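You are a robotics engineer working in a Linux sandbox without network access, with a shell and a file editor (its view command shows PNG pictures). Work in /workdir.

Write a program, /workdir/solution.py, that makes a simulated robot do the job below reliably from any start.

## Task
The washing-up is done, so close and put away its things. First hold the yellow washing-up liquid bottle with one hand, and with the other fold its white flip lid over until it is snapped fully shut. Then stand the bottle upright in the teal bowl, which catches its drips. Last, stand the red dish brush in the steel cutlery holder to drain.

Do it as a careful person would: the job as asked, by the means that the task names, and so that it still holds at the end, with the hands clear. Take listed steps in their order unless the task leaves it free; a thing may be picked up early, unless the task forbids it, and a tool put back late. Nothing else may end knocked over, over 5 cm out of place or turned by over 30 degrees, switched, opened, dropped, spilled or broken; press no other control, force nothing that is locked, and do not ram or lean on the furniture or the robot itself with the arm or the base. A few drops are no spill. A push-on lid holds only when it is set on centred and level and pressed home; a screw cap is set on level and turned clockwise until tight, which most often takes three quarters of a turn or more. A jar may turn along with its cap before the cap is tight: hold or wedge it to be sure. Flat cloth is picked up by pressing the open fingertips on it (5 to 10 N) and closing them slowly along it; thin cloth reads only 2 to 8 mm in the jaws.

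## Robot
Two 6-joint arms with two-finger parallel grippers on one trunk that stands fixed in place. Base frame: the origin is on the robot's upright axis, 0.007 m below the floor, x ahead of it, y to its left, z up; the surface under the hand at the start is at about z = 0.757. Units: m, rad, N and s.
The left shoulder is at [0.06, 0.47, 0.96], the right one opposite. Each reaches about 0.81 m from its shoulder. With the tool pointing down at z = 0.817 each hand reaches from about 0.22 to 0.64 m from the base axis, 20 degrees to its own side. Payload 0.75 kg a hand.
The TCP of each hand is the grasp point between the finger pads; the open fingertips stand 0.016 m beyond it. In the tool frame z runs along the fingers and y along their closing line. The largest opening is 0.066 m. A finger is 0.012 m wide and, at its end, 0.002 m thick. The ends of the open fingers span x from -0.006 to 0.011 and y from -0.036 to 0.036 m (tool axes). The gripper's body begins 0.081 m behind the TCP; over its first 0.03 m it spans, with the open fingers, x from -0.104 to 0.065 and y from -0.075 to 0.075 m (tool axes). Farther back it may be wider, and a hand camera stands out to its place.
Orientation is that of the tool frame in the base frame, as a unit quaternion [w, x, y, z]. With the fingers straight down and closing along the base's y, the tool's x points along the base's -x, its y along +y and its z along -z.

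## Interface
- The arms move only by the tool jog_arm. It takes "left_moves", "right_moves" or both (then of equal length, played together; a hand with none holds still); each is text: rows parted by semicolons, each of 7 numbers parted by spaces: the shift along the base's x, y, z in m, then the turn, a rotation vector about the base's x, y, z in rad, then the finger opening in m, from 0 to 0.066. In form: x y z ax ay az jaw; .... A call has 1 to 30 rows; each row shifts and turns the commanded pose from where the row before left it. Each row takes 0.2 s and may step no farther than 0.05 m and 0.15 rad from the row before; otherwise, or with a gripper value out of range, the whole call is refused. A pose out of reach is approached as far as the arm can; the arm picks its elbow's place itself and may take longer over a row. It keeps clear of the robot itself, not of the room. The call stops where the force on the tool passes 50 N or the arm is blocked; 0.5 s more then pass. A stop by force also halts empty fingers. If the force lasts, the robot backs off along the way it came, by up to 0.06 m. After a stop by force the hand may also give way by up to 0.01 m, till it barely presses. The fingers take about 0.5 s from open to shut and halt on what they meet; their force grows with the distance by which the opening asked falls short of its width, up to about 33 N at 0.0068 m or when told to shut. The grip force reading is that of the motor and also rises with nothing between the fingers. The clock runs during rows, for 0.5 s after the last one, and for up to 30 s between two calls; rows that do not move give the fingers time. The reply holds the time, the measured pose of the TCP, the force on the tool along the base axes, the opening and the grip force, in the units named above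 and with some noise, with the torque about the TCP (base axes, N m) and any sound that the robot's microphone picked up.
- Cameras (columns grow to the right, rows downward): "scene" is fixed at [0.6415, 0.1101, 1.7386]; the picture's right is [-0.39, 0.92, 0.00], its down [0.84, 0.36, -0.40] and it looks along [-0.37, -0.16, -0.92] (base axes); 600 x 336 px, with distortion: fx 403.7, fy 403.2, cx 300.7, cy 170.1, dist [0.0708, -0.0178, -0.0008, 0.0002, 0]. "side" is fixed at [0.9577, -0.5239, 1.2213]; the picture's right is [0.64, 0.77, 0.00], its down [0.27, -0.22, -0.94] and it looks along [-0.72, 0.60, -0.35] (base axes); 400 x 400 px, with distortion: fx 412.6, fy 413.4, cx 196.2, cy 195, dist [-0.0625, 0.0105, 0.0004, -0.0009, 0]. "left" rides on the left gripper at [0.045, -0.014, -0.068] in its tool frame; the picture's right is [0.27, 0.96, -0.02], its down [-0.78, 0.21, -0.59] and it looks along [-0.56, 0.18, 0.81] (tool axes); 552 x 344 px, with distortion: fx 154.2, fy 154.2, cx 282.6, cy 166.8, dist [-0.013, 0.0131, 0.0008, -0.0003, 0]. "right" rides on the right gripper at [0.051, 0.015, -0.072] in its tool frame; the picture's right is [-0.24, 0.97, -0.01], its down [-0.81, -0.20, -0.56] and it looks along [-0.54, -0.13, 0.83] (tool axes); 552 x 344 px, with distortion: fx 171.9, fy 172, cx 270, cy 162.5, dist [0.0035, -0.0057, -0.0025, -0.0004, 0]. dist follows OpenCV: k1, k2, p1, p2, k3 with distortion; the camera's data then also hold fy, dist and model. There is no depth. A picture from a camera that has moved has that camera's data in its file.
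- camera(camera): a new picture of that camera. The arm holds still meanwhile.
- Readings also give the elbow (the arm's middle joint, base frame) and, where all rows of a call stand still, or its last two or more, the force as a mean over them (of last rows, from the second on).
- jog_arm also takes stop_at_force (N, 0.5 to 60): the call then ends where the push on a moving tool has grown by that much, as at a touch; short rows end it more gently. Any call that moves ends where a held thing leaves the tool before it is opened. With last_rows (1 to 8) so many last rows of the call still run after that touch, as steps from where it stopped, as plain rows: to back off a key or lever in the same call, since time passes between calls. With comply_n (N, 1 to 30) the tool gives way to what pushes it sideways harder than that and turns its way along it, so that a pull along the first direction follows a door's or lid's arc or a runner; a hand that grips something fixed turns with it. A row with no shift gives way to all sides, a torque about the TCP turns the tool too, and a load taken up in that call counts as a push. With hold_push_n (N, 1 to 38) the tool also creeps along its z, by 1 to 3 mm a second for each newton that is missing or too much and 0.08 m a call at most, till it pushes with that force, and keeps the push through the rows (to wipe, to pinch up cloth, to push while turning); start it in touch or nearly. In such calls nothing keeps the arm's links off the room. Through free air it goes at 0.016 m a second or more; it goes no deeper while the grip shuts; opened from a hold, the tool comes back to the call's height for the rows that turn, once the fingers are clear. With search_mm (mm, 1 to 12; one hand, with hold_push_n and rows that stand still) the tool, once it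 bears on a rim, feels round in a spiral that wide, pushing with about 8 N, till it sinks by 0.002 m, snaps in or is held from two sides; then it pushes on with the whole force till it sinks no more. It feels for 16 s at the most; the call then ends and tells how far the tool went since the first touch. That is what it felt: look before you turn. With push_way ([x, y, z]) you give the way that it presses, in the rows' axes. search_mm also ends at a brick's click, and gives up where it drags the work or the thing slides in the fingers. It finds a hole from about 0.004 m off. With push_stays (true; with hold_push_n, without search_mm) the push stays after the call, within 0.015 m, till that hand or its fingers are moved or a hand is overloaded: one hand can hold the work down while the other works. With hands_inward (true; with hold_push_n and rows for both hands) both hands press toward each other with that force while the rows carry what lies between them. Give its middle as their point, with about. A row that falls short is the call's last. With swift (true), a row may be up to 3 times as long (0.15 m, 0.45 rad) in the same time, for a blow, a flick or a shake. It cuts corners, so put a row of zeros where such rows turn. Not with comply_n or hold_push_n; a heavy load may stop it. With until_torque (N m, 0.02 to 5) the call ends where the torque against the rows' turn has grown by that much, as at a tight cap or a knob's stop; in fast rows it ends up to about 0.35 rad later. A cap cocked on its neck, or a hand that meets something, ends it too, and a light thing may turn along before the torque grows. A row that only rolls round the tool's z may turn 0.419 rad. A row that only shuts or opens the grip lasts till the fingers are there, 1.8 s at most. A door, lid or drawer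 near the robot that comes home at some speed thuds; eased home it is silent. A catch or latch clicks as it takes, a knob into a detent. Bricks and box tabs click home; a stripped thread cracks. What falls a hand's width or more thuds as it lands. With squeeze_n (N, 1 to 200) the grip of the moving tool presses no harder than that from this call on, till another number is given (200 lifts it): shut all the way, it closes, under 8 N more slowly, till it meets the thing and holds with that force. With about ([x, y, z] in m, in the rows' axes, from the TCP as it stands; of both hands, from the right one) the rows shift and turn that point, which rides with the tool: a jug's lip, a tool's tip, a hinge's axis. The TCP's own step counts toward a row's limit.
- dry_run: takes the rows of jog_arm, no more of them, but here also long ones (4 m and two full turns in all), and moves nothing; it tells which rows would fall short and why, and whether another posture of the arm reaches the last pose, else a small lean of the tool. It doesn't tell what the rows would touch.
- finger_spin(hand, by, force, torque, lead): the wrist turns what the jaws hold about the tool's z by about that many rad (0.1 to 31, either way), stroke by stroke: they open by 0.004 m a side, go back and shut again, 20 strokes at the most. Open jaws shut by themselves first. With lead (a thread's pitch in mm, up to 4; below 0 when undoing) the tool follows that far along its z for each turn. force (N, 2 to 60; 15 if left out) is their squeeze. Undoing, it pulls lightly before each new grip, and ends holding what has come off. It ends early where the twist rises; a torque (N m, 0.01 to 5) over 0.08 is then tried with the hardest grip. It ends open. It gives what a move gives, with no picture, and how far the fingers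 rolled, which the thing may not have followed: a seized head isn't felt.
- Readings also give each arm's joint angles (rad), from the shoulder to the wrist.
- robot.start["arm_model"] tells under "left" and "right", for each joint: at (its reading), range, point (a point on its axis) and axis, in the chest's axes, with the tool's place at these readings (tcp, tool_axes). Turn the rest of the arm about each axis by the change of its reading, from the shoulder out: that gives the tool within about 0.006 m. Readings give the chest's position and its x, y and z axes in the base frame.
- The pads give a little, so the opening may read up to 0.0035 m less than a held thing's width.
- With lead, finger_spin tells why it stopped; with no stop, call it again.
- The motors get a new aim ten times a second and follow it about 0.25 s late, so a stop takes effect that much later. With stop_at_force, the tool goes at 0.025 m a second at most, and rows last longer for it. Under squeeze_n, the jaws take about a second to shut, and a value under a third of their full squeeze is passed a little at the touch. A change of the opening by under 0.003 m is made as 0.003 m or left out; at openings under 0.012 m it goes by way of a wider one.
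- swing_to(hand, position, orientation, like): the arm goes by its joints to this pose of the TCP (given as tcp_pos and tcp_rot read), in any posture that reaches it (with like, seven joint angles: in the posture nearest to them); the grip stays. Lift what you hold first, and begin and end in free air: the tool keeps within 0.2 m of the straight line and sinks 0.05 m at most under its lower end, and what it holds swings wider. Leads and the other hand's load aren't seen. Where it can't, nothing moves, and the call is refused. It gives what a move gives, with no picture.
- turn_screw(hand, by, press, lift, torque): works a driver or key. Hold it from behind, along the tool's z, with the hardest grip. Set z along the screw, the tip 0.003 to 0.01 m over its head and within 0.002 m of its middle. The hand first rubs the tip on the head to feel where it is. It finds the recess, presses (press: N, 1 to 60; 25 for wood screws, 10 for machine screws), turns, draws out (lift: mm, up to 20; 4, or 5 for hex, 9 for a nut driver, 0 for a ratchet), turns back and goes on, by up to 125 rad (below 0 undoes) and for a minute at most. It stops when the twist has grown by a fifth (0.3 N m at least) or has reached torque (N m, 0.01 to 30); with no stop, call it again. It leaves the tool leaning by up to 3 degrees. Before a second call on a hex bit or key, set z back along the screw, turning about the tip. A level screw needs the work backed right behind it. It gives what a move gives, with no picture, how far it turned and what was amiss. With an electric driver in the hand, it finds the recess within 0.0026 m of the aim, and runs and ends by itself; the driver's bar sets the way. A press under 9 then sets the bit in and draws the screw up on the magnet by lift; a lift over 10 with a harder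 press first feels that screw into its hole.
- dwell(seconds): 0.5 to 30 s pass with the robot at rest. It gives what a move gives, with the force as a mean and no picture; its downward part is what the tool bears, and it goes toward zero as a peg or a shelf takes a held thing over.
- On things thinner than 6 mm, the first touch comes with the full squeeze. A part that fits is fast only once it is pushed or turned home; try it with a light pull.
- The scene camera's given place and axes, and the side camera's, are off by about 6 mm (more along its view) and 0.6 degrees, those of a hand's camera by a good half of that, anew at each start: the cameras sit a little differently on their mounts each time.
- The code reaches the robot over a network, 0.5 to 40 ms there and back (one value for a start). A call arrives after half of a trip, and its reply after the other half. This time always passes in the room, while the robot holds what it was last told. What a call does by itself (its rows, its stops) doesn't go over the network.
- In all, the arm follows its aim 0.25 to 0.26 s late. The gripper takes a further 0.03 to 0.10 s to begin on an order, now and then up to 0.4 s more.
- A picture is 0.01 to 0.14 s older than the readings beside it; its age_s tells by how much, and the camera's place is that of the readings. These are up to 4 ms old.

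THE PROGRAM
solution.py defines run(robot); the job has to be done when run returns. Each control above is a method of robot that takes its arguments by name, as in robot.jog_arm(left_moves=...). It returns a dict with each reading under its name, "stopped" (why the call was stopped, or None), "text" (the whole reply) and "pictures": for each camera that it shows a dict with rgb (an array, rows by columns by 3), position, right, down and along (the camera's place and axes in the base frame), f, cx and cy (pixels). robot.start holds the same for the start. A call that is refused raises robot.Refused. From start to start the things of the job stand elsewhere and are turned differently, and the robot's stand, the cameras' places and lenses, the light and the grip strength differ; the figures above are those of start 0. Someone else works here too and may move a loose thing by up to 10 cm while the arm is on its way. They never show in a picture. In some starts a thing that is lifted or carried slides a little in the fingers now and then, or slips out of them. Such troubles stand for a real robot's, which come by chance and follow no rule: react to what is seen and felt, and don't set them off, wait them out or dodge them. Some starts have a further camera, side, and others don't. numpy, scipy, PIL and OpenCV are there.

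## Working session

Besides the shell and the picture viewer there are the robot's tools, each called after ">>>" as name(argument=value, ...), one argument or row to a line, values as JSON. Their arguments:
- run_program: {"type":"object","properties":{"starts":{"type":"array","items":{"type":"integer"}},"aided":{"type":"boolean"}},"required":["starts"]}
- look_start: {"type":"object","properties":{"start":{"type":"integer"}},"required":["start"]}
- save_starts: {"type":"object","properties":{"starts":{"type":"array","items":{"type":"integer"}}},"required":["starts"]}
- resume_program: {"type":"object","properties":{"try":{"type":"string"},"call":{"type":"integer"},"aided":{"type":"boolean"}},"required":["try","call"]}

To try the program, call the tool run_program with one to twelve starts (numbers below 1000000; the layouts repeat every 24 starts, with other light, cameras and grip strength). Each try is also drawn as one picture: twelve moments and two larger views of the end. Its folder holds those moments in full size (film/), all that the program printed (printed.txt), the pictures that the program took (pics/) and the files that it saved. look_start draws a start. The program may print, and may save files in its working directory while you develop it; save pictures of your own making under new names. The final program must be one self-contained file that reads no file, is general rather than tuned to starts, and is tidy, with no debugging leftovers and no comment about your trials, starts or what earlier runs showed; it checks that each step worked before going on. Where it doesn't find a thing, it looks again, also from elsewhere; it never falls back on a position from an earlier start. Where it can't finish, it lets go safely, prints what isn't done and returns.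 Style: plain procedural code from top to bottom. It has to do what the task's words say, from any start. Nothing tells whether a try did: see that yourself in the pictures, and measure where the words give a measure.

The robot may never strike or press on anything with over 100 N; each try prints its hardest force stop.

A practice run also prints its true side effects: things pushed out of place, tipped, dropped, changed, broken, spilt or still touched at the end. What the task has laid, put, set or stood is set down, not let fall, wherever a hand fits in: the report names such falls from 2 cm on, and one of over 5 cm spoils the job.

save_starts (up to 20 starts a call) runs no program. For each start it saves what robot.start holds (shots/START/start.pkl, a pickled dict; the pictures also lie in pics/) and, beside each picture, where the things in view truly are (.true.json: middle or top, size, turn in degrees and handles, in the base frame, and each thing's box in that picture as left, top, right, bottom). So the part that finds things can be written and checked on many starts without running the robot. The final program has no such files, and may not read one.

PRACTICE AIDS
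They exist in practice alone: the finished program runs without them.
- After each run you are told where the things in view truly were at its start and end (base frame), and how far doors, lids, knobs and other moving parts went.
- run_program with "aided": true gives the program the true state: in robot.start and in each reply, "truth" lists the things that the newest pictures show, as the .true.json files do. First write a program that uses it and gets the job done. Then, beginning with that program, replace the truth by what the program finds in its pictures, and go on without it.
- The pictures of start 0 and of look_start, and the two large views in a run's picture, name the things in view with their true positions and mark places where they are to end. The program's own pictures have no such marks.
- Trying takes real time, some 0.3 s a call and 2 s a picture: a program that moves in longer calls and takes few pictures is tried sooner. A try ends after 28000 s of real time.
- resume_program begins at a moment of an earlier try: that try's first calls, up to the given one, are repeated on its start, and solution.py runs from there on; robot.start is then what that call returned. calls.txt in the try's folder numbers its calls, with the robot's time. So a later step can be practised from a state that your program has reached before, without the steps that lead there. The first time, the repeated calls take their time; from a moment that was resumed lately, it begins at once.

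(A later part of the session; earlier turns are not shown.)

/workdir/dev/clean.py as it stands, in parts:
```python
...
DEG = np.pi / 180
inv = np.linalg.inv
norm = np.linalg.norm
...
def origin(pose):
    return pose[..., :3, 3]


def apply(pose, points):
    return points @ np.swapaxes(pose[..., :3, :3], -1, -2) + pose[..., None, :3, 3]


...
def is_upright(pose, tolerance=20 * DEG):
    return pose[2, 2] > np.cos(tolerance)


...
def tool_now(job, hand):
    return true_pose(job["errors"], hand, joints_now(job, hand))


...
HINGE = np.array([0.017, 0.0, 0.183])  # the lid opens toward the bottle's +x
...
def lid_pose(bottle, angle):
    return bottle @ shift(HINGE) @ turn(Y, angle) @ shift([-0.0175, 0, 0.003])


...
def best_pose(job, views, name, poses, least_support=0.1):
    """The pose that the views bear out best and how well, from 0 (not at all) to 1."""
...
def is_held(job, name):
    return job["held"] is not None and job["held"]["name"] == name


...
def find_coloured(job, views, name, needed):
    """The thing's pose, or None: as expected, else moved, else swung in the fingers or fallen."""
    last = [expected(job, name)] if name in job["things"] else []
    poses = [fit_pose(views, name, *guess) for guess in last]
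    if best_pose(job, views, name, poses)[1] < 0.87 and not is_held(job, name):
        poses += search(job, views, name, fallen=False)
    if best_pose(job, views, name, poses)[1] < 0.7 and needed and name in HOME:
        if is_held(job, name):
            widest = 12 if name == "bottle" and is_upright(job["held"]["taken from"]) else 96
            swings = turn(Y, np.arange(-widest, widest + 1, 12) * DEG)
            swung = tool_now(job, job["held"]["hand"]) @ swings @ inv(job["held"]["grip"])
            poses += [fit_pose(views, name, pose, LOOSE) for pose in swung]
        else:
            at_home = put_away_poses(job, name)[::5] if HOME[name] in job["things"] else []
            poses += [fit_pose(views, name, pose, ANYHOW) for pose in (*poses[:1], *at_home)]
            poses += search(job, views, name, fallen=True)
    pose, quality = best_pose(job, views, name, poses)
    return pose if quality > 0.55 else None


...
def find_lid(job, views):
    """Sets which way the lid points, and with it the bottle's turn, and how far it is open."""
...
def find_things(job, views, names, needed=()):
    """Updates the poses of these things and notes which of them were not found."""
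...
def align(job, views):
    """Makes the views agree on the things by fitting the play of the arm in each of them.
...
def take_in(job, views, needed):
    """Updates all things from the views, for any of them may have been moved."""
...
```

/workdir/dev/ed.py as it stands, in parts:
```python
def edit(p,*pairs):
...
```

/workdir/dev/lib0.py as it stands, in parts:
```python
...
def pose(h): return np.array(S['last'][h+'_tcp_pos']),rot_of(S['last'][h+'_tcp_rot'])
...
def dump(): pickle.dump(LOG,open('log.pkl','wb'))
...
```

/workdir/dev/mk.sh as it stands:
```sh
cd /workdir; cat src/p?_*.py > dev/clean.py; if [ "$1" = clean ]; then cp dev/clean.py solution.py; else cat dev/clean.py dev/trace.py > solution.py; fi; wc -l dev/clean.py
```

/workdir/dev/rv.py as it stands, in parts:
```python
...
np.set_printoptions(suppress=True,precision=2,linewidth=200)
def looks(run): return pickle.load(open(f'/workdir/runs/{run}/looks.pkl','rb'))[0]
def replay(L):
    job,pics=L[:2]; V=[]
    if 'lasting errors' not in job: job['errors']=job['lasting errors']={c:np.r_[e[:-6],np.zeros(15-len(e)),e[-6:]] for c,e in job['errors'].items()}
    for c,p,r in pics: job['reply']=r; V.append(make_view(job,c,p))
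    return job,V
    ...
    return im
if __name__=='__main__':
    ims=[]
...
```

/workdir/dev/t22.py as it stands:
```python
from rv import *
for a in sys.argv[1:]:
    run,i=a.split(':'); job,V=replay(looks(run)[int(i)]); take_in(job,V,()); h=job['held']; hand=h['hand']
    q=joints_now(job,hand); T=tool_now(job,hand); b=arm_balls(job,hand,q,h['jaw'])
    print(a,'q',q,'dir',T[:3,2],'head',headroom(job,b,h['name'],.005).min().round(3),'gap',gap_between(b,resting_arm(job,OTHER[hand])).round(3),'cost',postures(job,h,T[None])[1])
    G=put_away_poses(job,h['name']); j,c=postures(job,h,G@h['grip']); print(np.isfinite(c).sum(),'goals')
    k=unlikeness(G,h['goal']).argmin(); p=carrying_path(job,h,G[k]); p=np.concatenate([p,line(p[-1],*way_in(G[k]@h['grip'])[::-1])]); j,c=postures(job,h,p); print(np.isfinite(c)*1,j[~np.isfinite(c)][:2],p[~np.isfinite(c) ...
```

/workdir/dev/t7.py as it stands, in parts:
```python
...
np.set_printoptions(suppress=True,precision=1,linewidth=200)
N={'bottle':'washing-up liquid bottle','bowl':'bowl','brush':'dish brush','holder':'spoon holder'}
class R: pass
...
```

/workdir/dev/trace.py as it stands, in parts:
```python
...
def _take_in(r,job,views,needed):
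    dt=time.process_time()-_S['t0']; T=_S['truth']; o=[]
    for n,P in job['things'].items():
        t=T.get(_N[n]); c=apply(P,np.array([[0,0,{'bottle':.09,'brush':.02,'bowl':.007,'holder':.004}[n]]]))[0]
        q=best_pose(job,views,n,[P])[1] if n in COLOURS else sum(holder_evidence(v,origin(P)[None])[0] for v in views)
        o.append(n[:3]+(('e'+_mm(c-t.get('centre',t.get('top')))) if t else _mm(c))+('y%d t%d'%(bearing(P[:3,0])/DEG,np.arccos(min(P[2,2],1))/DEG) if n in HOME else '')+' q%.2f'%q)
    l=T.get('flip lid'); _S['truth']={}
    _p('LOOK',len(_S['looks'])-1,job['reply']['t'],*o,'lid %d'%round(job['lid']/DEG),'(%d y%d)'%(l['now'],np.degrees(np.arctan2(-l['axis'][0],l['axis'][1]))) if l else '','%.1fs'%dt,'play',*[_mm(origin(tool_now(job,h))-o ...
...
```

```bash
cd /workdir; grep -v swing runs/028_start48009/trace.txt | sed -E 's/ bot.* bru/ bru/; s/ hol.*//; s/ q \[.*//; s/ q\[[^]]*\]//' | cut -c1-140 | awk '/PLAN brush/{p=1} p' | head -50
```

```text
PLAN brush right b1 m0.02 c1.3 [514,-189,869]y80
  jaw r 0.045 0.0448 0.1
LOOK 11 171.5 brue[-4,3,-1]y37 t0 q0.99
  move 177.7 r 2 [278,-101,809] e [-2,1,2] r0.5 F [1,5,6] o 0.0448
  move 178.6 r 1 [278,-101,809] e [1,-2,-1] r0.1 F [-9,-14,2] o 0.0448
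  move 179.4 r 1 [278,-101,809] e [-1,0,0] r0.5 F [-7,-15,1] o 0.0448
LOOK 12 180.4 brue[-4,3,-1]y37 t0 q1.00
  move 184.4 r 1 [278,-102,769] e [0,0,0] r0.1 F [-1,2,6] o 0.0448
  jaw r 0.0 0.0237 29.4
  * 188.8 jog_arm {'stopped in row 8 (right hand)': 'the held thing left the tool; the commanded pose is now the measured one'}
  !! command the arm stopped: stopped in row 8 (right hand): the held thing left the tool; the commanded pose is now the measured one
  jaw r 0.008 0.0081 0.2
  jaw r 0.045 0.0451 0.1
  move 194.3 r 2 [282,-101,1059] e [0,1,-11] r1.5 F [-8,-15,-9] o 0.0451
  jaw l 0.066 0.0659 0.0
  jaw r 0.066 0.0659 0.1
LOOK 13 233.2 brue[-4,2,-1]y45 t0 q0.95
PLAN brush right b1 m0.02 c3.1 [523,-188,869]y92
  jaw r 0.045 0.0451 0.0
LOOK 14 243.6 brue[-3,3,-1]y44 t0 q0.99
  move 249.8 r 2 [275,-106,811] e [-3,0,1] r0.1 F [3,3,6] o 0.0451
  move 250.7 r 1 [275,-106,811] e [1,-1,-1] r0.3 F [-9,-13,2] o 0.0451
LOOK 15 251.7 brue[-3,3,-1]y44 t0 q0.98
  move 255.6 r 1 [270,-101,771] e [-1,0,1] r0.3 F [3,1,5] o 0.0451
  jaw r 0.0 0.0241 29.4
  move 268.0 r 48 [502,-195,1074] e [2,2,-9] r2.0 F [10,18,-3] o 0.0241
LOOK 16 271.2 brue[0,4,-4]y97 t83 q0.89
  move 275.8 r 12 [502,-192,1071] e [-1,-1,6] r0.6 F [3,2,6] o 0.0241
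  move 282.5 r 1 [502,-192,926] e [-2,-2,1] r0.3 F [0,3,4] o 0.0241
  move 283.2 r 1 [502,-192,926] e [-1,-2,-2] r0.3 F [-11,-13,3] o 0.0241
  move 284.1 r 1 [502,-192,926] e [1,0,0] r0.2 F [-9,-13,4] o 0.0241
  move 285.2 r 3 [502,-192,913] e [0,2,4] r0.6 F [-8,-12,9] o 0.0241
LOOK 17 287.0 brue[0,5,-4]y90 t85 q1.00
  jaw r 0.032 0.0322 0.1
  jaw r 0.045 0.0451 0.1
  move 293.1 r 2 [441,-155,1000] e [1,2,-3] r0.5 F [0,-3,-7] o 0.0451
LOOK 18 298.7 brue[-2,4,1]y65 t100 q1.00
```

```bash
cd /workdir/dev; python t22.py 028_start48012:9 028_start48012:14; python rv.py 028_start48012:8:bottle 028_start48012:9:bottle 028_start48012:14:bottle
```

```text
028_start48012:9 q [-0.67  0.91  1.28 -0.8  -0.68  0.78] dir [ 0.98 -0.15 -0.12] head 0.008 gap 0.112 cost [0.04]
0 goals
[1 1 1 1 1 1 1 1 1 1 1 1 1 1 1 1 0 0 0 0 0 0 0 0 0 0 0 0 1 1 1 1 1 1 1 1 1] [[-0.78  0.97  0.84 -1.33 -1.05  1.43]
 [-0.79  1.02  0.74 -1.35 -1.1   1.48]] [[0.97 0.25 0.02]]
028_start48012:14 q [-0.53  0.87  1.37  0.08 -0.6   0.13] dir [ 0.87 -0.49 -0.06] head 0.004 gap 0.14 cost [0.35]
7 goals
[1 1 1 1 1 1 1 1 1 1 1 1 1 1 1 1 1 1 1 1 1 1 1 1 1 1 1 1 1 1 1 1] [] []
028_start48012:8:bottle [0.38 0.25 0.49] [0. 0. 0.]
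028_start48012:9:bottle [0.23 0.26 0.27] [0.   0.03 0.  ]
028_start48012:14:bottle [0.   0.2  0.45] [0.07 0.02 0.  ]
```

View /workdir/pics/a.png

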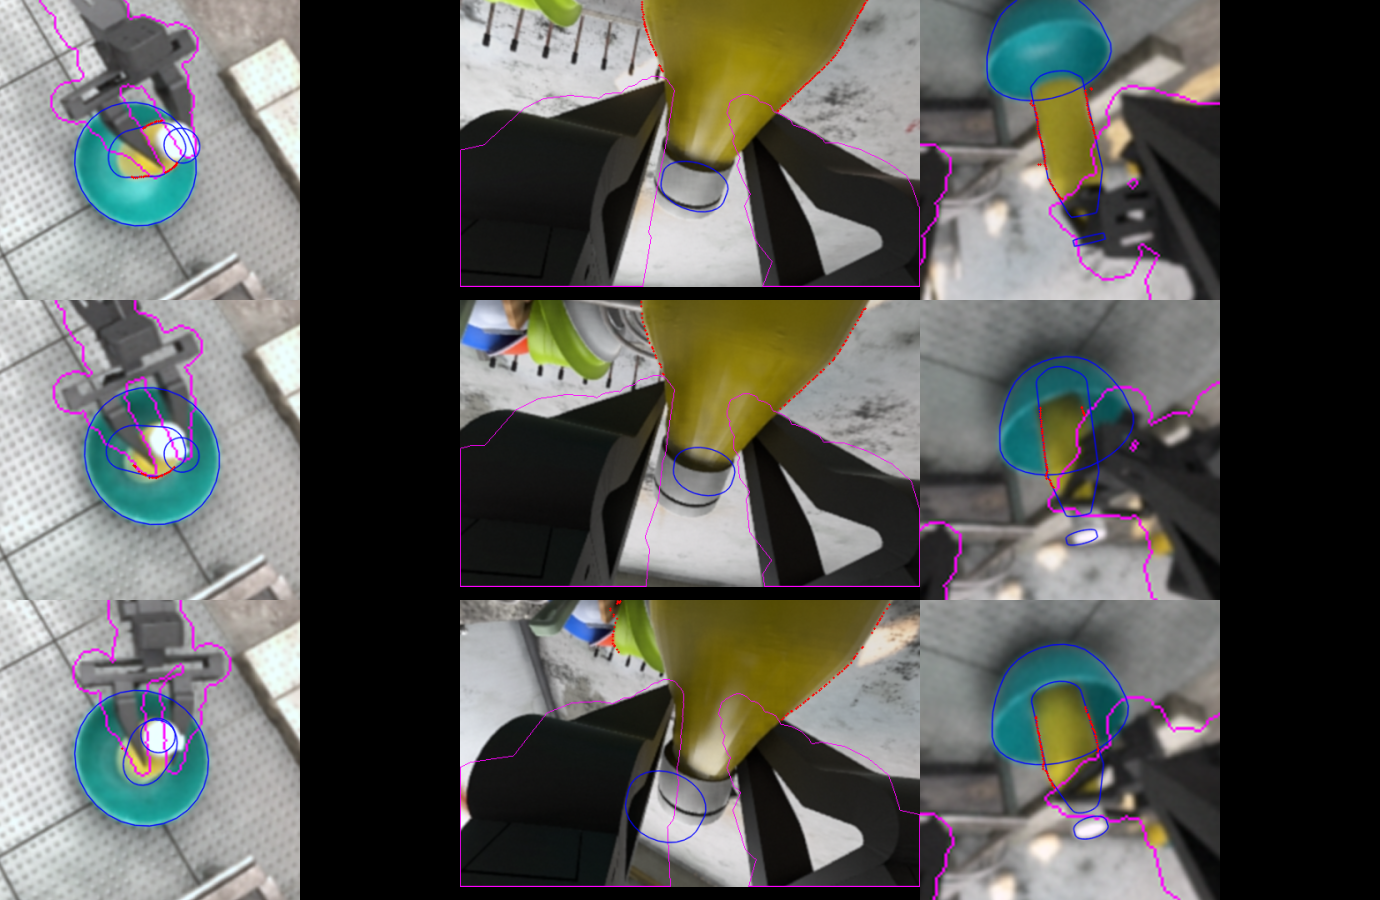

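```bash
cd /workdir; grep -l "no free way" runs/02[2-8]*/printed.txt; cd dev; cat > t40.py <<'E'
from rv import *
import glob,os
rows=[]
for d in sorted(glob.glob('/workdir/runs/02[0-8]*')):
    if not os.path.exists(d+'/looks.pkl'): continue
    run=os.path.basename(d)
    try: L=looks(run)
    except Exception: continue
    for i,l in enumerate(L):
        j=l[0]; T=l[3] if len(l)>3 else {}
        if j['held'] and j['held']['name']=='bottle' and j['shut'] and 'flip lid' in T and 'washing-up liquid bottle' in T and 'bowl' in l[2]:
            try:
                job,V=replay(l); job['held'].setdefault('taken from',np.eye(4)); take_in(job,V,())
            except Exception as e: print(run,i,e); continue
            ax=np.array(T['flip lid']['centre'])-T['washing-up liquid bottle']['centre']; ax/=norm(ax); P=job['things']['bottle']
            low=P[2,3]-job['counter']<0.04
            rows.append((low,np.degrees(np.arccos(ax[2])),np.degrees(np.arccos(P[2,2])),np.degrees(np.arccos(min(1,ax@P[:3,2])))))
            if rows[-1][1]>4 or rows[-1][2]>4: print(run,i,'in' if low else 'above',np.round(rows[-1][1:],1))
r=np.array(rows)
for low in(0,1): s=r[r[:,0]==low]; print(low,len(s),'err pct',np.percentile(s[:,3],[50,75,90,100]))
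E
timeout 550 python t40.py
```

```text
runs/027_start48012/printed.txt
runs/028_start48012/printed.txt
028_start48012 8 above [0.6 6.  5.5]
028_start48012 9 in [ 4.7  9.7 14. ]
028_start48012 13 above [1.9 8.1 6.6]
028_start48012 14 in [3.2 8.5 5.3]
028_start48012 15 above [3.6 5.6 3.3]
0 5 err pct [3.27 5.45 6.14 6.59]
1 5 err pct [ 3.34  5.29 10.5  13.98]
```

```bash
cd /workdir/dev; nproc; cat > t41.py <<'E'
from rv import *
import clean,glob,os,copy
from multiprocessing import Pool
S=[0.1,0.02,0.01,0.005]
def one(d):
    run=os.path.basename(d); out=[]
    try: L=looks(run)
    except Exception: return out
    for i,l in enumerate(L):
        j=l[0]; T=l[3] if len(l)>3 else {}
        if j['held'] and j['held']['name']=='bottle' and j['shut'] and 'bowl' in l[2]:
            row=[]
            for s in S:
                clean.LOOSE=np.array([0.01,0.01,0.01,s,s,0.2])
                try:
                    job,V=replay(copy.deepcopy(l)); job['held'].setdefault('taken from',np.eye(4)); align(job,V); find_things(job,V,('bowl','bottle'))
                except Exception as e: return out
                P=job['things']['bottle']; low=P[2,3]-job['counter']<0.04; e=t=np.nan
                if 'flip lid' in T and 'washing-up liquid bottle' in T:
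                    ax=np.array(T['flip lid']['centre'])-T['washing-up liquid bottle']['centre']; ax/=norm(ax); e=np.degrees(np.arccos(min(1,ax@P[:3,2]))); t=np.degrees(np.arccos(ax[2]))
                row.append((low,np.degrees(np.arccos(min(1,P[2,2]))),e,best_pose(job,V,'bottle',[P])[1],t))
            out.append((run,i,row))
    return out
if __name__=='__main__':
    R=sum(Pool(4).map(one,[d for d in sorted(glob.glob('/workdir/runs/02[3-8]*')) if os.path.exists(d+'/looks.pkl')]),[])
    pickle.dump(R,open('/tmp/t41.pkl','wb'))
    A=np.array([r[2] for r in R])
    for low in (0,1):
        for k,s in enumerate(S):
            a=A[A[:,0,0]==low,k]; print('in' if low else 'above',s,len(a),'tilt',np.percentile(a[:,1],[50,75,90,100]),'q',np.percentile(a[:,3],[0,10,50]),'err',a[np.isfinite(a[:,2]),2])
E
OMP_NUM_THREADS=1 timeout 570 python t41.py
```

```text
2
above 0.1 44 tilt [2.28 3.5  5.3  8.09] q [0.78 0.81 0.89] err [0.79 0.75 5.45 6.59 3.27]
above 0.02 44 tilt [1.3  2.27 3.24 5.84] q [0.79 0.81 0.9 ] err [0.69 0.6  1.7  2.2  1.79]
above 0.01 44 tilt [0.9  1.74 2.1  3.66] q [0.75 0.82 0.9 ] err [1.23 0.31 1.39 1.52 2.52]
above 0.005 44 tilt [0.85 1.14 1.39 2.01] q [0.73 0.81 0.89] err [2.14 0.17 1.35 1.47 3.43]
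in 0.1 44 tilt [2.19 2.98 4.38 9.75] q [0.86 0.94 0.99] err [ 0.23  0.57 13.98  5.29  3.34]
in 0.02 44 tilt [1.28 1.84 2.22 4.36] q [0.92 0.94 0.98] err [0.21 0.64 5.19 0.84 2.9 ]
in 0.01 44 tilt [0.58 0.97 1.22 1.71] q [0.76 0.94 0.98] err [0.25 0.95 4.39 2.01 2.65]
in 0.005 44 tilt [0.43 0.58 0.86 1.71] q [0.7  0.94 0.98] err [0.35 1.4  4.33 2.43 2.44]
```

```bash
cd /workdir/dev; cat ed.py; cp clean.py clean_old.py; python - <<'E'
from ed import edit
edit(3,
("""LOOSE = np.array([0.01, 0.01, 0.01, 0.1, 0.1, 0.2])
""","""HANGING = np.array([0.01, 0.01, 0.01, 0.02, 0.02, 0.2])
LOOSE = np.array([0.01, 0.01, 0.01, 0.1, 0.1, 0.2])
"""),
('''def expected(job, name):
    """Where the thing should be if nothing has happened to it, and the spread of that pose."""
    things = job["things"]
    if is_held(job, name):
        return tool_now(job, job["held"]["hand"]) @ inv(job["held"]["grip"]), LOOSE
''','''def is_by_neck(held):
    """True of the bottle if it was taken standing; its weight then keeps it nearly upright."""
    return held["name"] == "bottle" and is_upright(held["taken from"])


def expected(job, name):
    """Where the thing should be if nothing has happened to it, and the spread of that pose."""
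    things, held = job["things"], job["held"]
    if is_held(job, name):
        spread = HANGING if is_by_neck(held) else LOOSE
        return tool_now(job, held["hand"]) @ inv(held["grip"]), spread
'''),
("""            widest = 12 if name == "bottle" and is_upright(job["held"]["taken from"]) else 96
""","""            widest = 12 if is_by_neck(job["held"]) else 96
"""))
E
cd /workdir; tail -c 200 src/p2_things.py | cat -A | tail -5; head -3 src/p3_vision.py | cat -A; sh dev/mk.sh; cd dev; cat > t42.py <<'E'
from rv import *
import clean,clean_old,glob,os,copy
from multiprocessing import Pool
def one(d):
    run=os.path.basename(d); out=[]
    L=looks(run); n=0
    for i,l in enumerate(L):
        j=l[0]; T=l[3]
        if j['held'] and j['held']['name']=='bottle' and not j['shut'] and 'push' in j['held']:
            row=[]
            for m in (clean_old,clean):
                job,V=replay(copy.deepcopy(l)); job['held'].setdefault('taken from',np.eye(4)); m.align(job,V); m.find_things(job,V,('bowl','bottle')); m.find_lid(job,V)
                P=job['things']['bottle']; c=origin(lid_pose(P,job['lid']))
                row.append((np.degrees(np.arccos(min(1,P[2,2]))),job['lid']/DEG,best_pose(job,V,'bottle',[P])[1],1000*norm(c-T['flip lid']['centre']) if 'flip lid' in T else np.nan,*(1000*apply(P,HINGE[None])[0])))
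            out.append((run,i,j['lid']==0,row))
    return out
if __name__=='__main__':
    R=sum(Pool(2).map(one,[d for d in sorted(glob.glob('/workdir/runs/02[3-8]*')) if os.path.exists(d+'/looks.pkl')]),[])
    for after in (False,True):
        A=np.array([r[3] for r in R if r[2]==after]); print('after' if after else 'before',len(A),'hinge diff',np.percentile(norm(A[:,0,4:]-A[:,1,4:],axis=1),[50,90,100]))
        for k in (0,1): a=A[:,k]; print(' tilt',np.percentile(a[:,0],[50,90,100]),'lid',np.percentile(a[:,1],[0,50,90,100]),'q',np.percentile(a[:,2],[0,10,50]),'err',a[np.isfinite(a[:,3]),3])
E
OMP_NUM_THREADS=1 timeout 570 python t42.py
```

```text
def edit(p,*pairs):
    import glob; p=glob.glob('/workdir/src/p%s_*.py'%p)[0]
    s=open(p).read()
    for a,b in pairs:
        if isinstance(a,tuple):
            i=s.index(a[0]); j=s.index(a[1],i) if a[1] else len(s); s=s[:i]+b+s[j:]
        else:
            assert s.count(a)==1,(p,a,s.count(a)); s=s.replace(a,b)
    open(p,'w').write(s)
    on_rim = centred @ shift([RADIUS[home] - 0.016, 0, HEIGHT[home]]) @ turn(Y, 17 * DEG)$
    return np.vstack([on_rim @ turn(Z, roll * DEG) @ head_down for roll in (0, 90, -90)])$
$
$
$
# ---------------------------------------------------------------- pictures$
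$
def white_balanced(rgb):$
1378 dev/clean.py
before 40 hinge diff [0.61 1.48 1.9 ]
 tilt [0.83 1.85 2.93] lid [120. 140. 150. 150.] q [0.81 0.85 0.94] err [ 0.97 13.68  7.01]
 tilt [0.66 1.34 2.59] lid [125. 135. 150. 150.] q [0.79 0.85 0.93] err [ 2.22 12.17  6.12]
after 40 hinge diff [0.37 1.76 4.98]
 tilt [0.87 1.76 2.74] lid [ 0.  5. 10. 10.] q [0.78 0.89 0.94] err [ 1.59 10.89  7.46]
 tilt [0.83 1.58 2.38] lid [ 0.   5.   5.5 10. ] q [0.79 0.9  0.94] err [ 1.57 11.28  6.8 ]
```

View /workdir/runs/027_start48009/film.png

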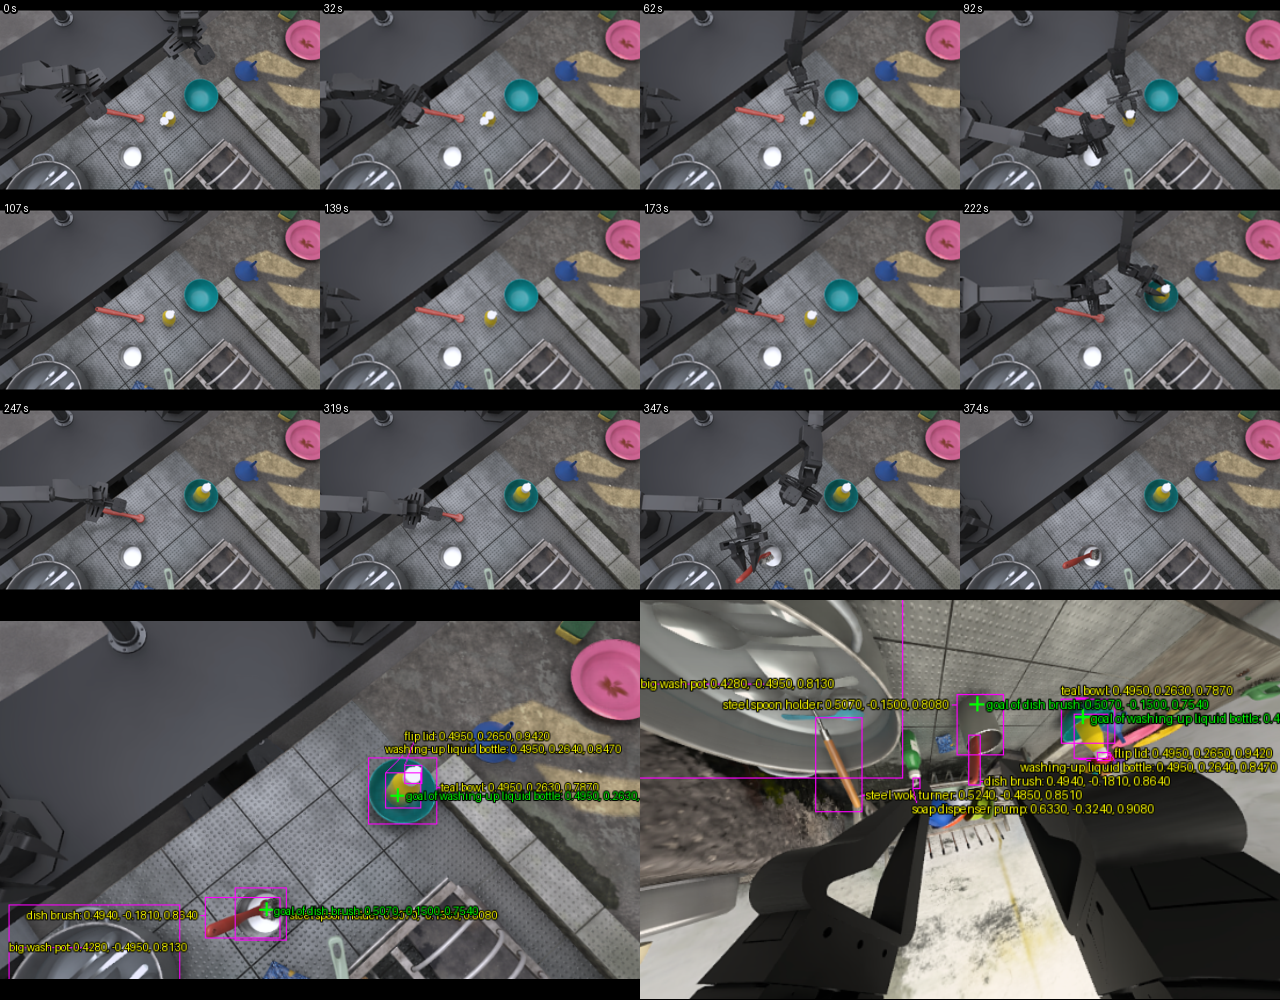

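```bash
cd /workdir; python - <<'E'
p='src/p2_things.py'; s=open(p).read().rstrip('\n')+'\n\n\n'; open(p,'w').write(s)
E
sh dev/mk.sh; grep -n -i -E "stop|refus|left the" runs/027_start48009/calls.txt | cut -c1-200; sed -n 95,165p runs/027_start48009/calls.txt | awk '{printf "%s:%s:%s ", $1,$2, substr($4,1,3)} END {print ""}'
```

```text
1377 dev/clean.py
95:127.0:jog 96:128.0:jog 97:131.0:jog 98:133.8:jog 99:134.9:jog 100:136.3:jog 101:139.2:swi 102:140.2:swi 103:141.2:jog 104:142.1:swi 105:143.0:jog 106:143.8:swi 107:144.6:swi 108:145.7:dwe 109:145.7:cam 110:145.8:cam 111:145.8:cam 112:147.9:swi 113:148.9:dwe 114:149.0:cam 115:151.2:swi 116:152.3:dwe 117:152.3:cam 118:154.5:swi 119:155.5:dwe 120:155.5:cam 121:157.8:swi 122:158.8:dwe 123:158.9:cam 124:160.7:swi 125:163.0:swi 126:164.0:dwe 127:164.0:cam 128:166.3:swi 129:167.3:dwe 130:167.3:cam 131:169.4:swi 132:170.4:dwe 133:170.5:cam 134:172.7:swi 135:173.8:dwe 136:173.8:cam 137:176.1:swi 138:183.3:swi 139:184.2:jog 140:187.3:swi 141:188.3:dwe 142:188.3:cam 143:188.4:cam 144:188.4:cam 145:194.4:jog 146:195.5:dwe 147:195.5:cam 148:195.6:cam 149:195.6:cam 150:199.6:jog 151:202.8:jog 152:207.3:jog 153:209.6:swi 154:210.7:dwe 155:210.7:cam 156:210.7:cam 157:210.8:cam 158:214.8:jog 159:219.4:jog 160:220.1:jog 161:221.3:jog 162:222.0:jog 163:223.1:dwe 164:223.1:cam 165:223.2:cam 
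```

>>> run_program(
  starts=[72012,72036,72001,72002,72004,72008,72010,72011,72016,72017,72020,72021],
)

```text
start 72012: the program ran to its end; ended at 228 s after 166 calls; force stops 0; side effects: none; picture: runs/029_start72012/film.png
truly, at the start (base frame, m): washing-up liquid bottle middle [0.49, 0.015, 0.837], turned -156.0 degrees; flip lid middle [0.46, 0.002, 0.938], turned to 140.6 degrees (shut 0.0, open 150.0); bowl top [0.673, 0.133, 0.754], turned -159.0 degrees; dish brush middle [0.37, -0.12, 0.767], turned -93.0 degrees; spoon holder top [0.548, -0.178, 0.751], turned 44.0 degrees; steel spoon holder middle [0.548, -0.178, 0.805], turned 44.0 degrees
truly, at the end (base frame, m): washing-up liquid bottle middle [0.671, 0.132, 0.844]; flip lid middle [0.671, 0.132, 0.939], turned to 0.0 degrees (shut 0.0, open 150.0); dish brush middle [0.517, -0.167, 0.859], turned -19.0 degrees; spoon holder top [0.548, -0.178, 0.751], turned 44.0 degrees; blue tap lever middle [0.426, -0.641, 1.199], turned to 0.0 degrees (shut 0.0, open 90.0); big wash pot middle [0.527, -0.481, 0.81], turned -149.0 degrees; steel spoon holder middle [0.548, -0.178, 0.805], turned 44.0 degrees; steel wok turner middle [0.617, -0.518, 0.848], turned 157.0 degrees
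truly, parts that move: flip lid turns from 0 (shut) to 150 (open) degrees: 140.6 at the start, 0 to 140.6 on the way, 0 at the end; blue tap lever turns from 0 (shut) to 90 (open) degrees: 0 at the start, 0 to 0 on the way, 0 at the end
Done: shut the lid; stand the bottle in the bowl; stand the brush in the holder

start 72036: the program ran to its end; ended at 231 s after 167 calls; force stops 0; side effects: none; picture: runs/029_start72036/film.png
truly, at the start (base frame, m): washing-up liquid bottle middle [0.49, 0.015, 0.837], turned -156.0 degrees; flip lid middle [0.46, 0.002, 0.938], turned to 140.6 degrees (shut 0.0, open 150.0); bowl top [0.673, 0.133, 0.754], turned -159.0 degrees; dish brush middle [0.37, -0.12, 0.767], turned -93.0 degrees; spoon holder top [0.548, -0.178, 0.751], turned 44.0 degrees; steel spoon holder middle [0.548, -0.178, 0.805], turned 44.0 degrees
truly, at the end (base frame, m): washing-up liquid bottle middle [0.672, 0.135, 0.844]; flip lid middle [0.672, 0.136, 0.939], turned to 0.0 degrees (shut 0.0, open 150.0); dish brush middle [0.515, -0.172, 0.859], turned -12.0 degrees; spoon holder top [0.547, -0.178, 0.751], turned 44.0 degrees; big wash pot middle [0.527, -0.481, 0.81], turned -149.0 degrees; steel spoon holder middle [0.547, -0.178, 0.805], turned 44.0 degrees; steel wok turner middle [0.617, -0.518, 0.848], turned 157.0 degrees
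truly, parts that move: flip lid turns from 0 (shut) to 150 (open) degrees: 140.6 at the start, 0 to 140.6 on the way, 0 at the end; blue tap lever turns from 0 (shut) to 90 (open) degrees: 0 at the start, 0 to 0 on the way, 0 at the end
Done: shut the lid; stand the bottle in the bowl; stand the brush in the holder

start 72001: the program ran to its end; ended at 291 s after 190 calls; force stops 0; side effects: none; picture: runs/029_start72001/film.png
truly, at the start (base frame, m): washing-up liquid bottle middle [0.44, 0.004, 0.84], turned 132.0 degrees; flip lid middle [0.418, 0.03, 0.938], turned to 150.0 degrees (shut 0.0, open 150.0); bowl top [0.414, 0.249, 0.757], turned -64.0 degrees; dish brush middle [0.25, 0.018, 0.769], turned 87.0 degrees; spoon holder top [0.396, -0.11, 0.754], turned 7.0 degrees; steel spoon holder middle [0.396, -0.11, 0.807], turned 7.0 degrees; teal bowl middle [0.414, 0.249, 0.787], turned -64.0 degrees; flask cup middle [0.599, 0.322, 0.982], turned 161.0 degrees; vacuum flask middle [0.599, 0.322, 0.876], turned 161.0 degrees; steel wok turner middle [0.479, -0.373, 0.851], turned -166.0 degrees; big wash pot middle [0.386, -0.397, 0.813], turned -112.0 degrees
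truly, at the end (base frame, m): washing-up liquid bottle middle [0.405, 0.251, 0.847]; flip lid middle [0.405, 0.25, 0.942], turned to 0.0 degrees (shut 0.0, open 150.0); bowl top [0.414, 0.249, 0.757], turned -64.0 degrees; dish brush middle [0.382, -0.075, 0.874], turned -77.0 degrees; spoon holder top [0.396, -0.11, 0.754], turned 7.0 degrees; big wash pot middle [0.386, -0.397, 0.813], turned -112.0 degrees; teal bowl middle [0.414, 0.249, 0.787], turned -64.0 degrees; steel wok turner middle [0.479, -0.373, 0.851], turned -166.0 degrees; steel spoon holder middle [0.396, -0.11, 0.807], turned 7.0 degrees; flask cup middle [0.599, 0.322, 0.982], turned 161.0 degrees; vacuum flask middle [0.599, 0.322, 0.876], turned 161.0 degrees
truly, parts that move: flip lid turns from 0 (shut) to 150 (open) degrees: 150 at the start, 0 to 150 on the way, 0 at the end; blue tap lever turns from 0 (shut) to 90 (open) degrees: 0 at the start, 0 to 0 on the way, 0 at the end
Done: shut the lid; stand the bottle in the bowl; stand the brush in the holder

start 72002: the program ran to its end; ended at 227 s after 165 calls; force stops 0; side effects: none; picture: runs/029_start72002/film.png
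truly, at the start (base frame, m): washing-up liquid bottle middle [0.423, -0.001, 0.849], turned -159.0 degrees; flip lid middle [0.391, -0.013, 0.947], turned to 150.0 degrees (shut 0.0, open 150.0); bowl top [0.412, 0.154, 0.766], turned -8.0 degrees; dish brush middle [0.245, -0.019, 0.778], turned -90.0 degrees; spoon holder top [0.418, -0.176, 0.763], turned -32.0 degrees; teal bowl middle [0.412, 0.154, 0.796], turned -8.0 degrees; steel spoon holder middle [0.418, -0.176, 0.816], turned -32.0 degrees
truly, at the end (base frame, m): washing-up liquid bottle middle [0.412, 0.154, 0.856]; flip lid middle [0.412, 0.154, 0.951], turned to 0.0 degrees (shut 0.0, open 150.0); bowl top [0.412, 0.154, 0.766], turned -8.0 degrees; dish brush middle [0.394, -0.154, 0.87], turned -48.0 degrees; spoon holder top [0.418, -0.176, 0.763], turned -32.0 degrees; steel spoon holder middle [0.418, -0.176, 0.816], turned -32.0 degrees; steel wok turner middle [0.466, -0.47, 0.859], turned -152.0 degrees; teal bowl middle [0.412, 0.154, 0.796], turned -8.0 degrees; big wash pot middle [0.381, -0.517, 0.822], turned -98.0 degrees
truly, parts that move: flip lid turns from 0 (shut) to 150 (open) degrees: 150 at the start, -0 to 150 on the way, 0 at the end; blue tap lever turns from 0 (shut) to 90 (open) degrees: 0 at the start, 0 to 0 on the way, 0 at the end
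Done: shut the lid; stand the bottle in the bowl; stand the brush in the holder

start 72004: the program ran to its end; ended at 227 s after 164 calls; force stops 0; side effects: none; picture: runs/029_start72004/film.png
truly, at the start (base frame, m): washing-up liquid bottle middle [0.476, -0.044, 0.833], turned -68.0 degrees; flip lid middle [0.488, -0.075, 0.933], turned to 145.4 degrees (shut 0.0, open 150.0); bowl top [0.378, 0.218, 0.75], turned -44.0 degrees; dish brush middle [0.275, -0.101, 0.763], turned -83.0 degrees; spoon holder top [0.405, -0.181, 0.747], turned -170.0 degrees; teal bowl middle [0.378, 0.218, 0.78], turned -44.0 degrees; steel spoon holder middle [0.405, -0.181, 0.801], turned -170.0 degrees; soap dispenser pump middle [0.589, -0.334, 0.901], slid to -0.0 (shut 0.0, open 0.013); blue tap lever middle [0.35, -0.615, 1.195], turned to 0.0 degrees (shut 0.0, open 90.0)
truly, at the end (base frame, m): washing-up liquid bottle middle [0.373, 0.216, 0.84]; flip lid middle [0.388, 0.206, 0.95], turned to 83.5 degrees (shut 0.0, open 150.0); bowl top [0.378, 0.218, 0.75], turned -42.0 degrees; dish brush middle [0.428, -0.151, 0.867], turned -135.0 degrees; spoon holder top [0.405, -0.181, 0.747], turned -170.0 degrees; blue tap lever middle [0.35, -0.615, 1.195], turned to 0.0 degrees (shut 0.0, open 90.0); steel spoon holder middle [0.405, -0.181, 0.801], turned -170.0 degrees; teal bowl middle [0.378, 0.218, 0.78], turned -42.0 degrees; big wash pot middle [0.4, -0.488, 0.806], turned -140.0 degrees; steel wok turner middle [0.494, -0.511, 0.844], turned 165.0 degrees; soap dispenser pump middle [0.589, -0.334, 0.901], slid to -0.0 (shut 0.0, open 0.013)
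truly, parts that move: flip lid turns from 0 (shut) to 150 (open) degrees: 145.4 at the start, 0 to 145.4 on the way, 83.5 at the end; soap dispenser pump slides from 0 (shut) to 13 (open) mm: -0 at the start, -0 to -0 on the way, -0 at the end; blue tap lever turns from 0 (shut) to 90 (open) degrees: 0 at the start, 0 to 0 on the way, 0 at the end
Done: shut the lid; stand the bottle in the bowl; stand the brush in the holder

start 72008: the program ran to its end; ended at 248 s after 186 calls; force stops 0; side effects: none; picture: runs/029_start72008/film.png
truly, at the start (base frame, m): washing-up liquid bottle middle [0.414, 0.101, 0.845], turned -62.0 degrees; flip lid middle [0.43, 0.073, 0.946], turned to 140.5 degrees (shut 0.0, open 150.0); bowl top [0.337, 0.316, 0.762], turned -79.0 degrees; dish brush middle [0.247, 0.044, 0.774], turned -94.0 degrees; spoon holder top [0.464, 0.003, 0.759], turned 4.0 degrees; teal bowl middle [0.337, 0.316, 0.792], turned -79.0 degrees; steel spoon holder middle [0.464, 0.003, 0.812], turned 4.0 degrees; tumbler middle [0.377, 0.584, 0.801], turned 31.0 degrees
truly, at the end (base frame, m): washing-up liquid bottle middle [0.341, 0.317, 0.852]; flip lid middle [0.341, 0.318, 0.947], turned to 0.0 degrees (shut 0.0, open 150.0); dish brush middle [0.481, 0.037, 0.878], turned -125.0 degrees; spoon holder top [0.464, 0.003, 0.759], turned 4.0 degrees; teal bowl middle [0.337, 0.316, 0.792], turned -79.0 degrees; big wash pot middle [0.407, -0.483, 0.818], turned -124.0 degrees; steel wok turner middle [0.503, -0.48, 0.855], turned -179.0 degrees
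truly, parts that move: flip lid turns from 0 (shut) to 150 (open) degrees: 140.5 at the start, 0 to 140.5 on the way, 0 at the end; blue tap lever turns from 0 (shut) to 90 (open) degrees: 0 at the start, 0 to 0 on the way, 0 at the end
Done: shut the lid; stand the bottle in the bowl; stand the brush in the holder

start 72010: the program ran to its end; ended at 288 s after 199 calls; force stops 0; side effects: none; picture: runs/029_start72010/film.png
truly, at the start (base frame, m): washing-up liquid bottle middle [0.453, -0.105, 0.842], turned 75.0 degrees; flip lid middle [0.461, -0.072, 0.941], turned to 150.0 degrees (shut 0.0, open 150.0); bowl top [0.474, 0.14, 0.759], turned -86.0 degrees; dish brush middle [0.231, -0.103, 0.772], turned -83.0 degrees; spoon holder top [0.429, -0.212, 0.756], turned 22.0 degrees; steel spoon holder middle [0.429, -0.212, 0.81], turned 22.0 degrees; teal bowl middle [0.474, 0.14, 0.79], turned -86.0 degrees; steel wok turner middle [0.506, -0.508, 0.853], turned -158.0 degrees; tumbler middle [0.588, -0.378, 0.798], turned 136.0 degrees; big wash pot middle [0.417, -0.545, 0.816], turned -104.0 degrees; blue scouring sponge middle [0.614, -0.252, 0.762]
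truly, at the end (base frame, m): washing-up liquid bottle middle [0.477, 0.138, 0.85]; flip lid middle [0.477, 0.137, 0.945], turned to 0.0 degrees (shut 0.0, open 150.0); dish brush middle [0.438, -0.175, 0.876], turned -110.0 degrees; spoon holder top [0.429, -0.212, 0.756], turned 22.0 degrees; steel spoon holder middle [0.429, -0.212, 0.81], turned 22.0 degrees; steel wok turner middle [0.506, -0.508, 0.853], turned -158.0 degrees; big wash pot middle [0.417, -0.545, 0.816], turned -104.0 degrees; teal bowl middle [0.474, 0.14, 0.79], turned -86.0 degrees; tumbler middle [0.588, -0.378, 0.798], turned 136.0 degrees
truly, parts that move: flip lid turns from 0 (shut) to 150 (open) degrees: 150 at the start, 0 to 150 on the way, 0 at the end; blue tap lever turns from 0 (shut) to 90 (open) degrees: 0 at the start, 0 to 0 on the way, 0 at the end
Done: shut the lid; stand the bottle in the bowl; stand the brush in the holder

start 72011: the program ran to its end; ended at 291 s after 191 calls; force stops 0; side effects: none; picture: runs/029_start72011/film.png
truly, at the start (base frame, m): washing-up liquid bottle middle [0.447, 0.063, 0.838], turned 42.0 degrees; flip lid middle [0.471, 0.084, 0.939], turned to 139.9 degrees (shut 0.0, open 150.0); bowl top [0.332, 0.255, 0.755], turned 99.0 degrees; dish brush middle [0.383, -0.105, 0.768], turned -178.0 degrees; spoon holder top [0.418, -0.207, 0.752], turned 116.0 degrees; teal bowl middle [0.332, 0.255, 0.785], turned 99.0 degrees; steel spoon holder middle [0.418, -0.207, 0.806], turned 116.0 degrees; soap dispenser pump middle [0.587, -0.35, 0.906], slid to -0.0 (shut 0.0, open 0.013)
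truly, at the end (base frame, m): washing-up liquid bottle middle [0.329, 0.253, 0.845]; flip lid middle [0.329, 0.253, 0.94], turned to 0.0 degrees (shut 0.0, open 150.0); bowl top [0.332, 0.255, 0.755], turned 98.0 degrees; dish brush middle [0.433, -0.177, 0.86], turned -116.0 degrees; spoon holder top [0.418, -0.207, 0.752], turned 116.0 degrees; teal bowl middle [0.332, 0.255, 0.785], turned 98.0 degrees; steel spoon holder middle [0.418, -0.207, 0.806], turned 116.0 degrees; soap dispenser pump middle [0.587, -0.35, 0.906], slid to -0.0 (shut 0.0, open 0.013); big wash pot middle [0.458, -0.531, 0.811], turned -122.0 degrees; steel wok turner middle [0.554, -0.524, 0.849], turned -177.0 degrees; soap dispenser middle [0.597, -0.351, 0.817], turned -4.0 degrees
truly, parts that move: flip lid turns from 0 (shut) to 150 (open) degrees: 139.9 at the start, 0 to 139.9 on the way, 0 at the end; soap dispenser pump slides from 0 (shut) to 13 (open) mm: -0 at the start, -0 to -0 on the way, -0 at the end; blue tap lever turns from 0 (shut) to 90 (open) degrees: 0 at the start, 0 to 0 on the way, 0 at the end
Done: shut the lid; stand the bottle in the bowl; stand the brush in the holder

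start 72016: the program ran to its end; ended at 225 s after 164 calls; force stops 0; side effects: none; picture: runs/029_start72016/film.png
truly, at the start (base frame, m): washing-up liquid bottle middle [0.429, -0.045, 0.848], turned -129.0 degrees; flip lid middle [0.408, -0.072, 0.948], turned to 147.0 degrees (shut 0.0, open 150.0); bowl top [0.441, 0.29, 0.765], turned 12.0 degrees; dish brush middle [0.334, -0.199, 0.778], turned 89.0 degrees; steel spoon holder middle [0.441, -0.191, 0.816], turned 131.0 degrees; teal bowl middle [0.441, 0.29, 0.796], turned 12.0 degrees
truly, at the end (base frame, m): washing-up liquid bottle middle [0.442, 0.289, 0.856]; flip lid middle [0.442, 0.29, 0.951], turned to 0.0 degrees (shut 0.0, open 150.0); bowl top [0.441, 0.29, 0.765], turned 12.0 degrees; dish brush middle [0.45, -0.155, 0.881], turned -118.0 degrees; steel spoon holder middle [0.441, -0.191, 0.816], turned 131.0 degrees; teal bowl middle [0.441, 0.29, 0.796], turned 12.0 degrees; big wash pot middle [0.435, -0.602, 0.822], turned -124.0 degrees
truly, parts that move: flip lid turns from 0 (shut) to 150 (open) degrees: 147 at the start, 0 to 147 on the way, 0 at the end
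Done: shut the lid; stand the bottle in the bowl; stand the brush in the holder

start 72017: the program ran to its end; ended at 222 s after 162 calls; force stops 0; side effects: none; picture: runs/029_start72017/film.png
truly, at the start (base frame, m): washing-up liquid bottle middle [0.361, -0.126, 0.837], turned 108.0 degrees; flip lid middle [0.35, -0.093, 0.936], turned to 150.0 degrees (shut 0.0, open 150.0); bowl top [0.35, 0.15, 0.754], turned 180.0 degrees; dish brush middle [0.285, -0.159, 0.767], turned 94.0 degrees; spoon holder top [0.381, -0.269, 0.751], turned -84.0 degrees; steel spoon holder middle [0.381, -0.269, 0.805], turned -84.0 degrees; teal bowl middle [0.35, 0.15, 0.784], turned 180.0 degrees; steel wok turner middle [0.46, -0.472, 0.848], turned -145.0 degrees; big wash pot middle [0.382, -0.528, 0.81], turned -90.0 degrees; blue scouring sponge middle [0.582, -0.246, 0.757]; small white bowl middle [0.741, -0.193, 0.923], turned 10.0 degrees
truly, at the end (base frame, m): washing-up liquid bottle middle [0.353, 0.152, 0.844]; flip lid middle [0.353, 0.152, 0.939], turned to 0.0 degrees (shut 0.0, open 150.0); bowl top [0.35, 0.15, 0.754], turned 180.0 degrees; dish brush middle [0.388, -0.237, 0.859], turned -104.0 degrees; spoon holder top [0.381, -0.269, 0.751], turned -84.0 degrees; steel spoon holder middle [0.381, -0.269, 0.805], turned -84.0 degrees; steel wok turner middle [0.46, -0.472, 0.848], turned -145.0 degrees; teal bowl middle [0.35, 0.15, 0.784], turned 180.0 degrees; big wash pot middle [0.382, -0.528, 0.81], turned -90.0 degrees
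truly, parts that move: flip lid turns from 0 (shut) to 150 (open) degrees: 150 at the start, -0 to 150 on the way, 0 at the end; blue tap lever turns from 0 (shut) to 90 (open) degrees: 0 at the start, 0 to 0 on the way, 0 at the end
Done: shut the lid; stand the bottle in the bowl; stand the brush in the holder

start 72020: the program ran to its end; ended at 231 s after 166 calls; force stops 0; side effects: none; picture: runs/029_start72020/film.png
truly, at the start (base frame, m): washing-up liquid bottle middle [0.389, -0.025, 0.849], turned 79.0 degrees; flip lid middle [0.395, 0.007, 0.951], turned to 138.9 degrees (shut 0.0, open 150.0); bowl top [0.574, 0.158, 0.766], turned 33.0 degrees; dish brush middle [0.29, -0.073, 0.779], turned -95.0 degrees; spoon holder top [0.496, -0.169, 0.763], turned -115.0 degrees; steel spoon holder middle [0.496, -0.169, 0.816], turned -115.0 degrees; teal bowl middle [0.574, 0.158, 0.796], turned 33.0 degrees
truly, at the end (base frame, m): washing-up liquid bottle middle [0.571, 0.158, 0.856]; flip lid middle [0.571, 0.158, 0.951], turned to 0.0 degrees (shut 0.0, open 150.0); dish brush middle [0.47, -0.15, 0.871], turned -37.0 degrees; spoon holder top [0.497, -0.17, 0.763], turned -115.0 degrees; flask cup middle [0.612, -0.386, 0.991], turned 19.0 degrees; steel spoon holder middle [0.497, -0.17, 0.816], turned -115.0 degrees; steel wok turner middle [0.505, -0.522, 0.86], turned -156.0 degrees; big wash pot middle [0.417, -0.562, 0.822], turned -102.0 degrees; vacuum flask middle [0.612, -0.386, 0.885], turned 19.0 degrees
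truly, parts that move: flip lid turns from 0 (shut) to 150 (open) degrees: 138.9 at the start, -0 to 138.9 on the way, 0 at the end; blue tap lever turns from 0 (shut) to 90 (open) degrees: 0 at the start, 0 to 0 on the way, 0 at the end
Done: shut the lid; stand the bottle in the bowl; stand the brush in the holder

start 72021: the program ran to its end; ended at 289 s after 193 calls; force stops 0; side effects: none; picture: runs/029_start72021/film.png
truly, at the start (base frame, m): washing-up liquid bottle middle [0.449, -0.025, 0.832], turned -11.0 degrees; flip lid middle [0.482, -0.031, 0.93], turned to 150.0 degrees (shut 0.0, open 150.0); bowl top [0.262, 0.167, 0.749], turned -83.0 degrees; dish brush middle [0.276, -0.165, 0.762], turned -76.0 degrees; spoon holder top [0.442, -0.256, 0.746], turned 84.0 degrees; teal bowl middle [0.262, 0.167, 0.779], turned -83.0 degrees; steel spoon holder middle [0.442, -0.256, 0.799], turned 84.0 degrees; blue scouring sponge middle [0.602, -0.242, 0.751]; steel wok turner middle [0.49, -0.465, 0.843], turned -134.0 degrees
truly, at the end (base frame, m): washing-up liquid bottle middle [0.26, 0.168, 0.839]; flip lid middle [0.26, 0.168, 0.934], turned to 0.0 degrees (shut 0.0, open 150.0); bowl top [0.262, 0.167, 0.749], turned -83.0 degrees; dish brush middle [0.468, -0.226, 0.866], turned -136.0 degrees; spoon holder top [0.442, -0.256, 0.746], turned 84.0 degrees; teal bowl middle [0.262, 0.167, 0.779], turned -83.0 degrees; steel spoon holder middle [0.442, -0.256, 0.799], turned 84.0 degrees; steel wok turner middle [0.49, -0.465, 0.843], turned -134.0 degrees; blue tap lever middle [0.334, -0.685, 1.194], turned to 0.0 degrees (shut 0.0, open 90.0); big wash pot middle [0.423, -0.535, 0.805], turned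 -80.0 degrees
truly, parts that move: flip lid turns from 0 (shut) to 150 (open) degrees: 150 at the start, -0 to 150 on the way, 0 at the end; blue tap lever turns from 0 (shut) to 90 (open) degrees: 0 at the start, 0 to 0 on the way, 0 at the end
Done: shut the lid; stand the bottle in the bowl; stand the brush in the holder
```

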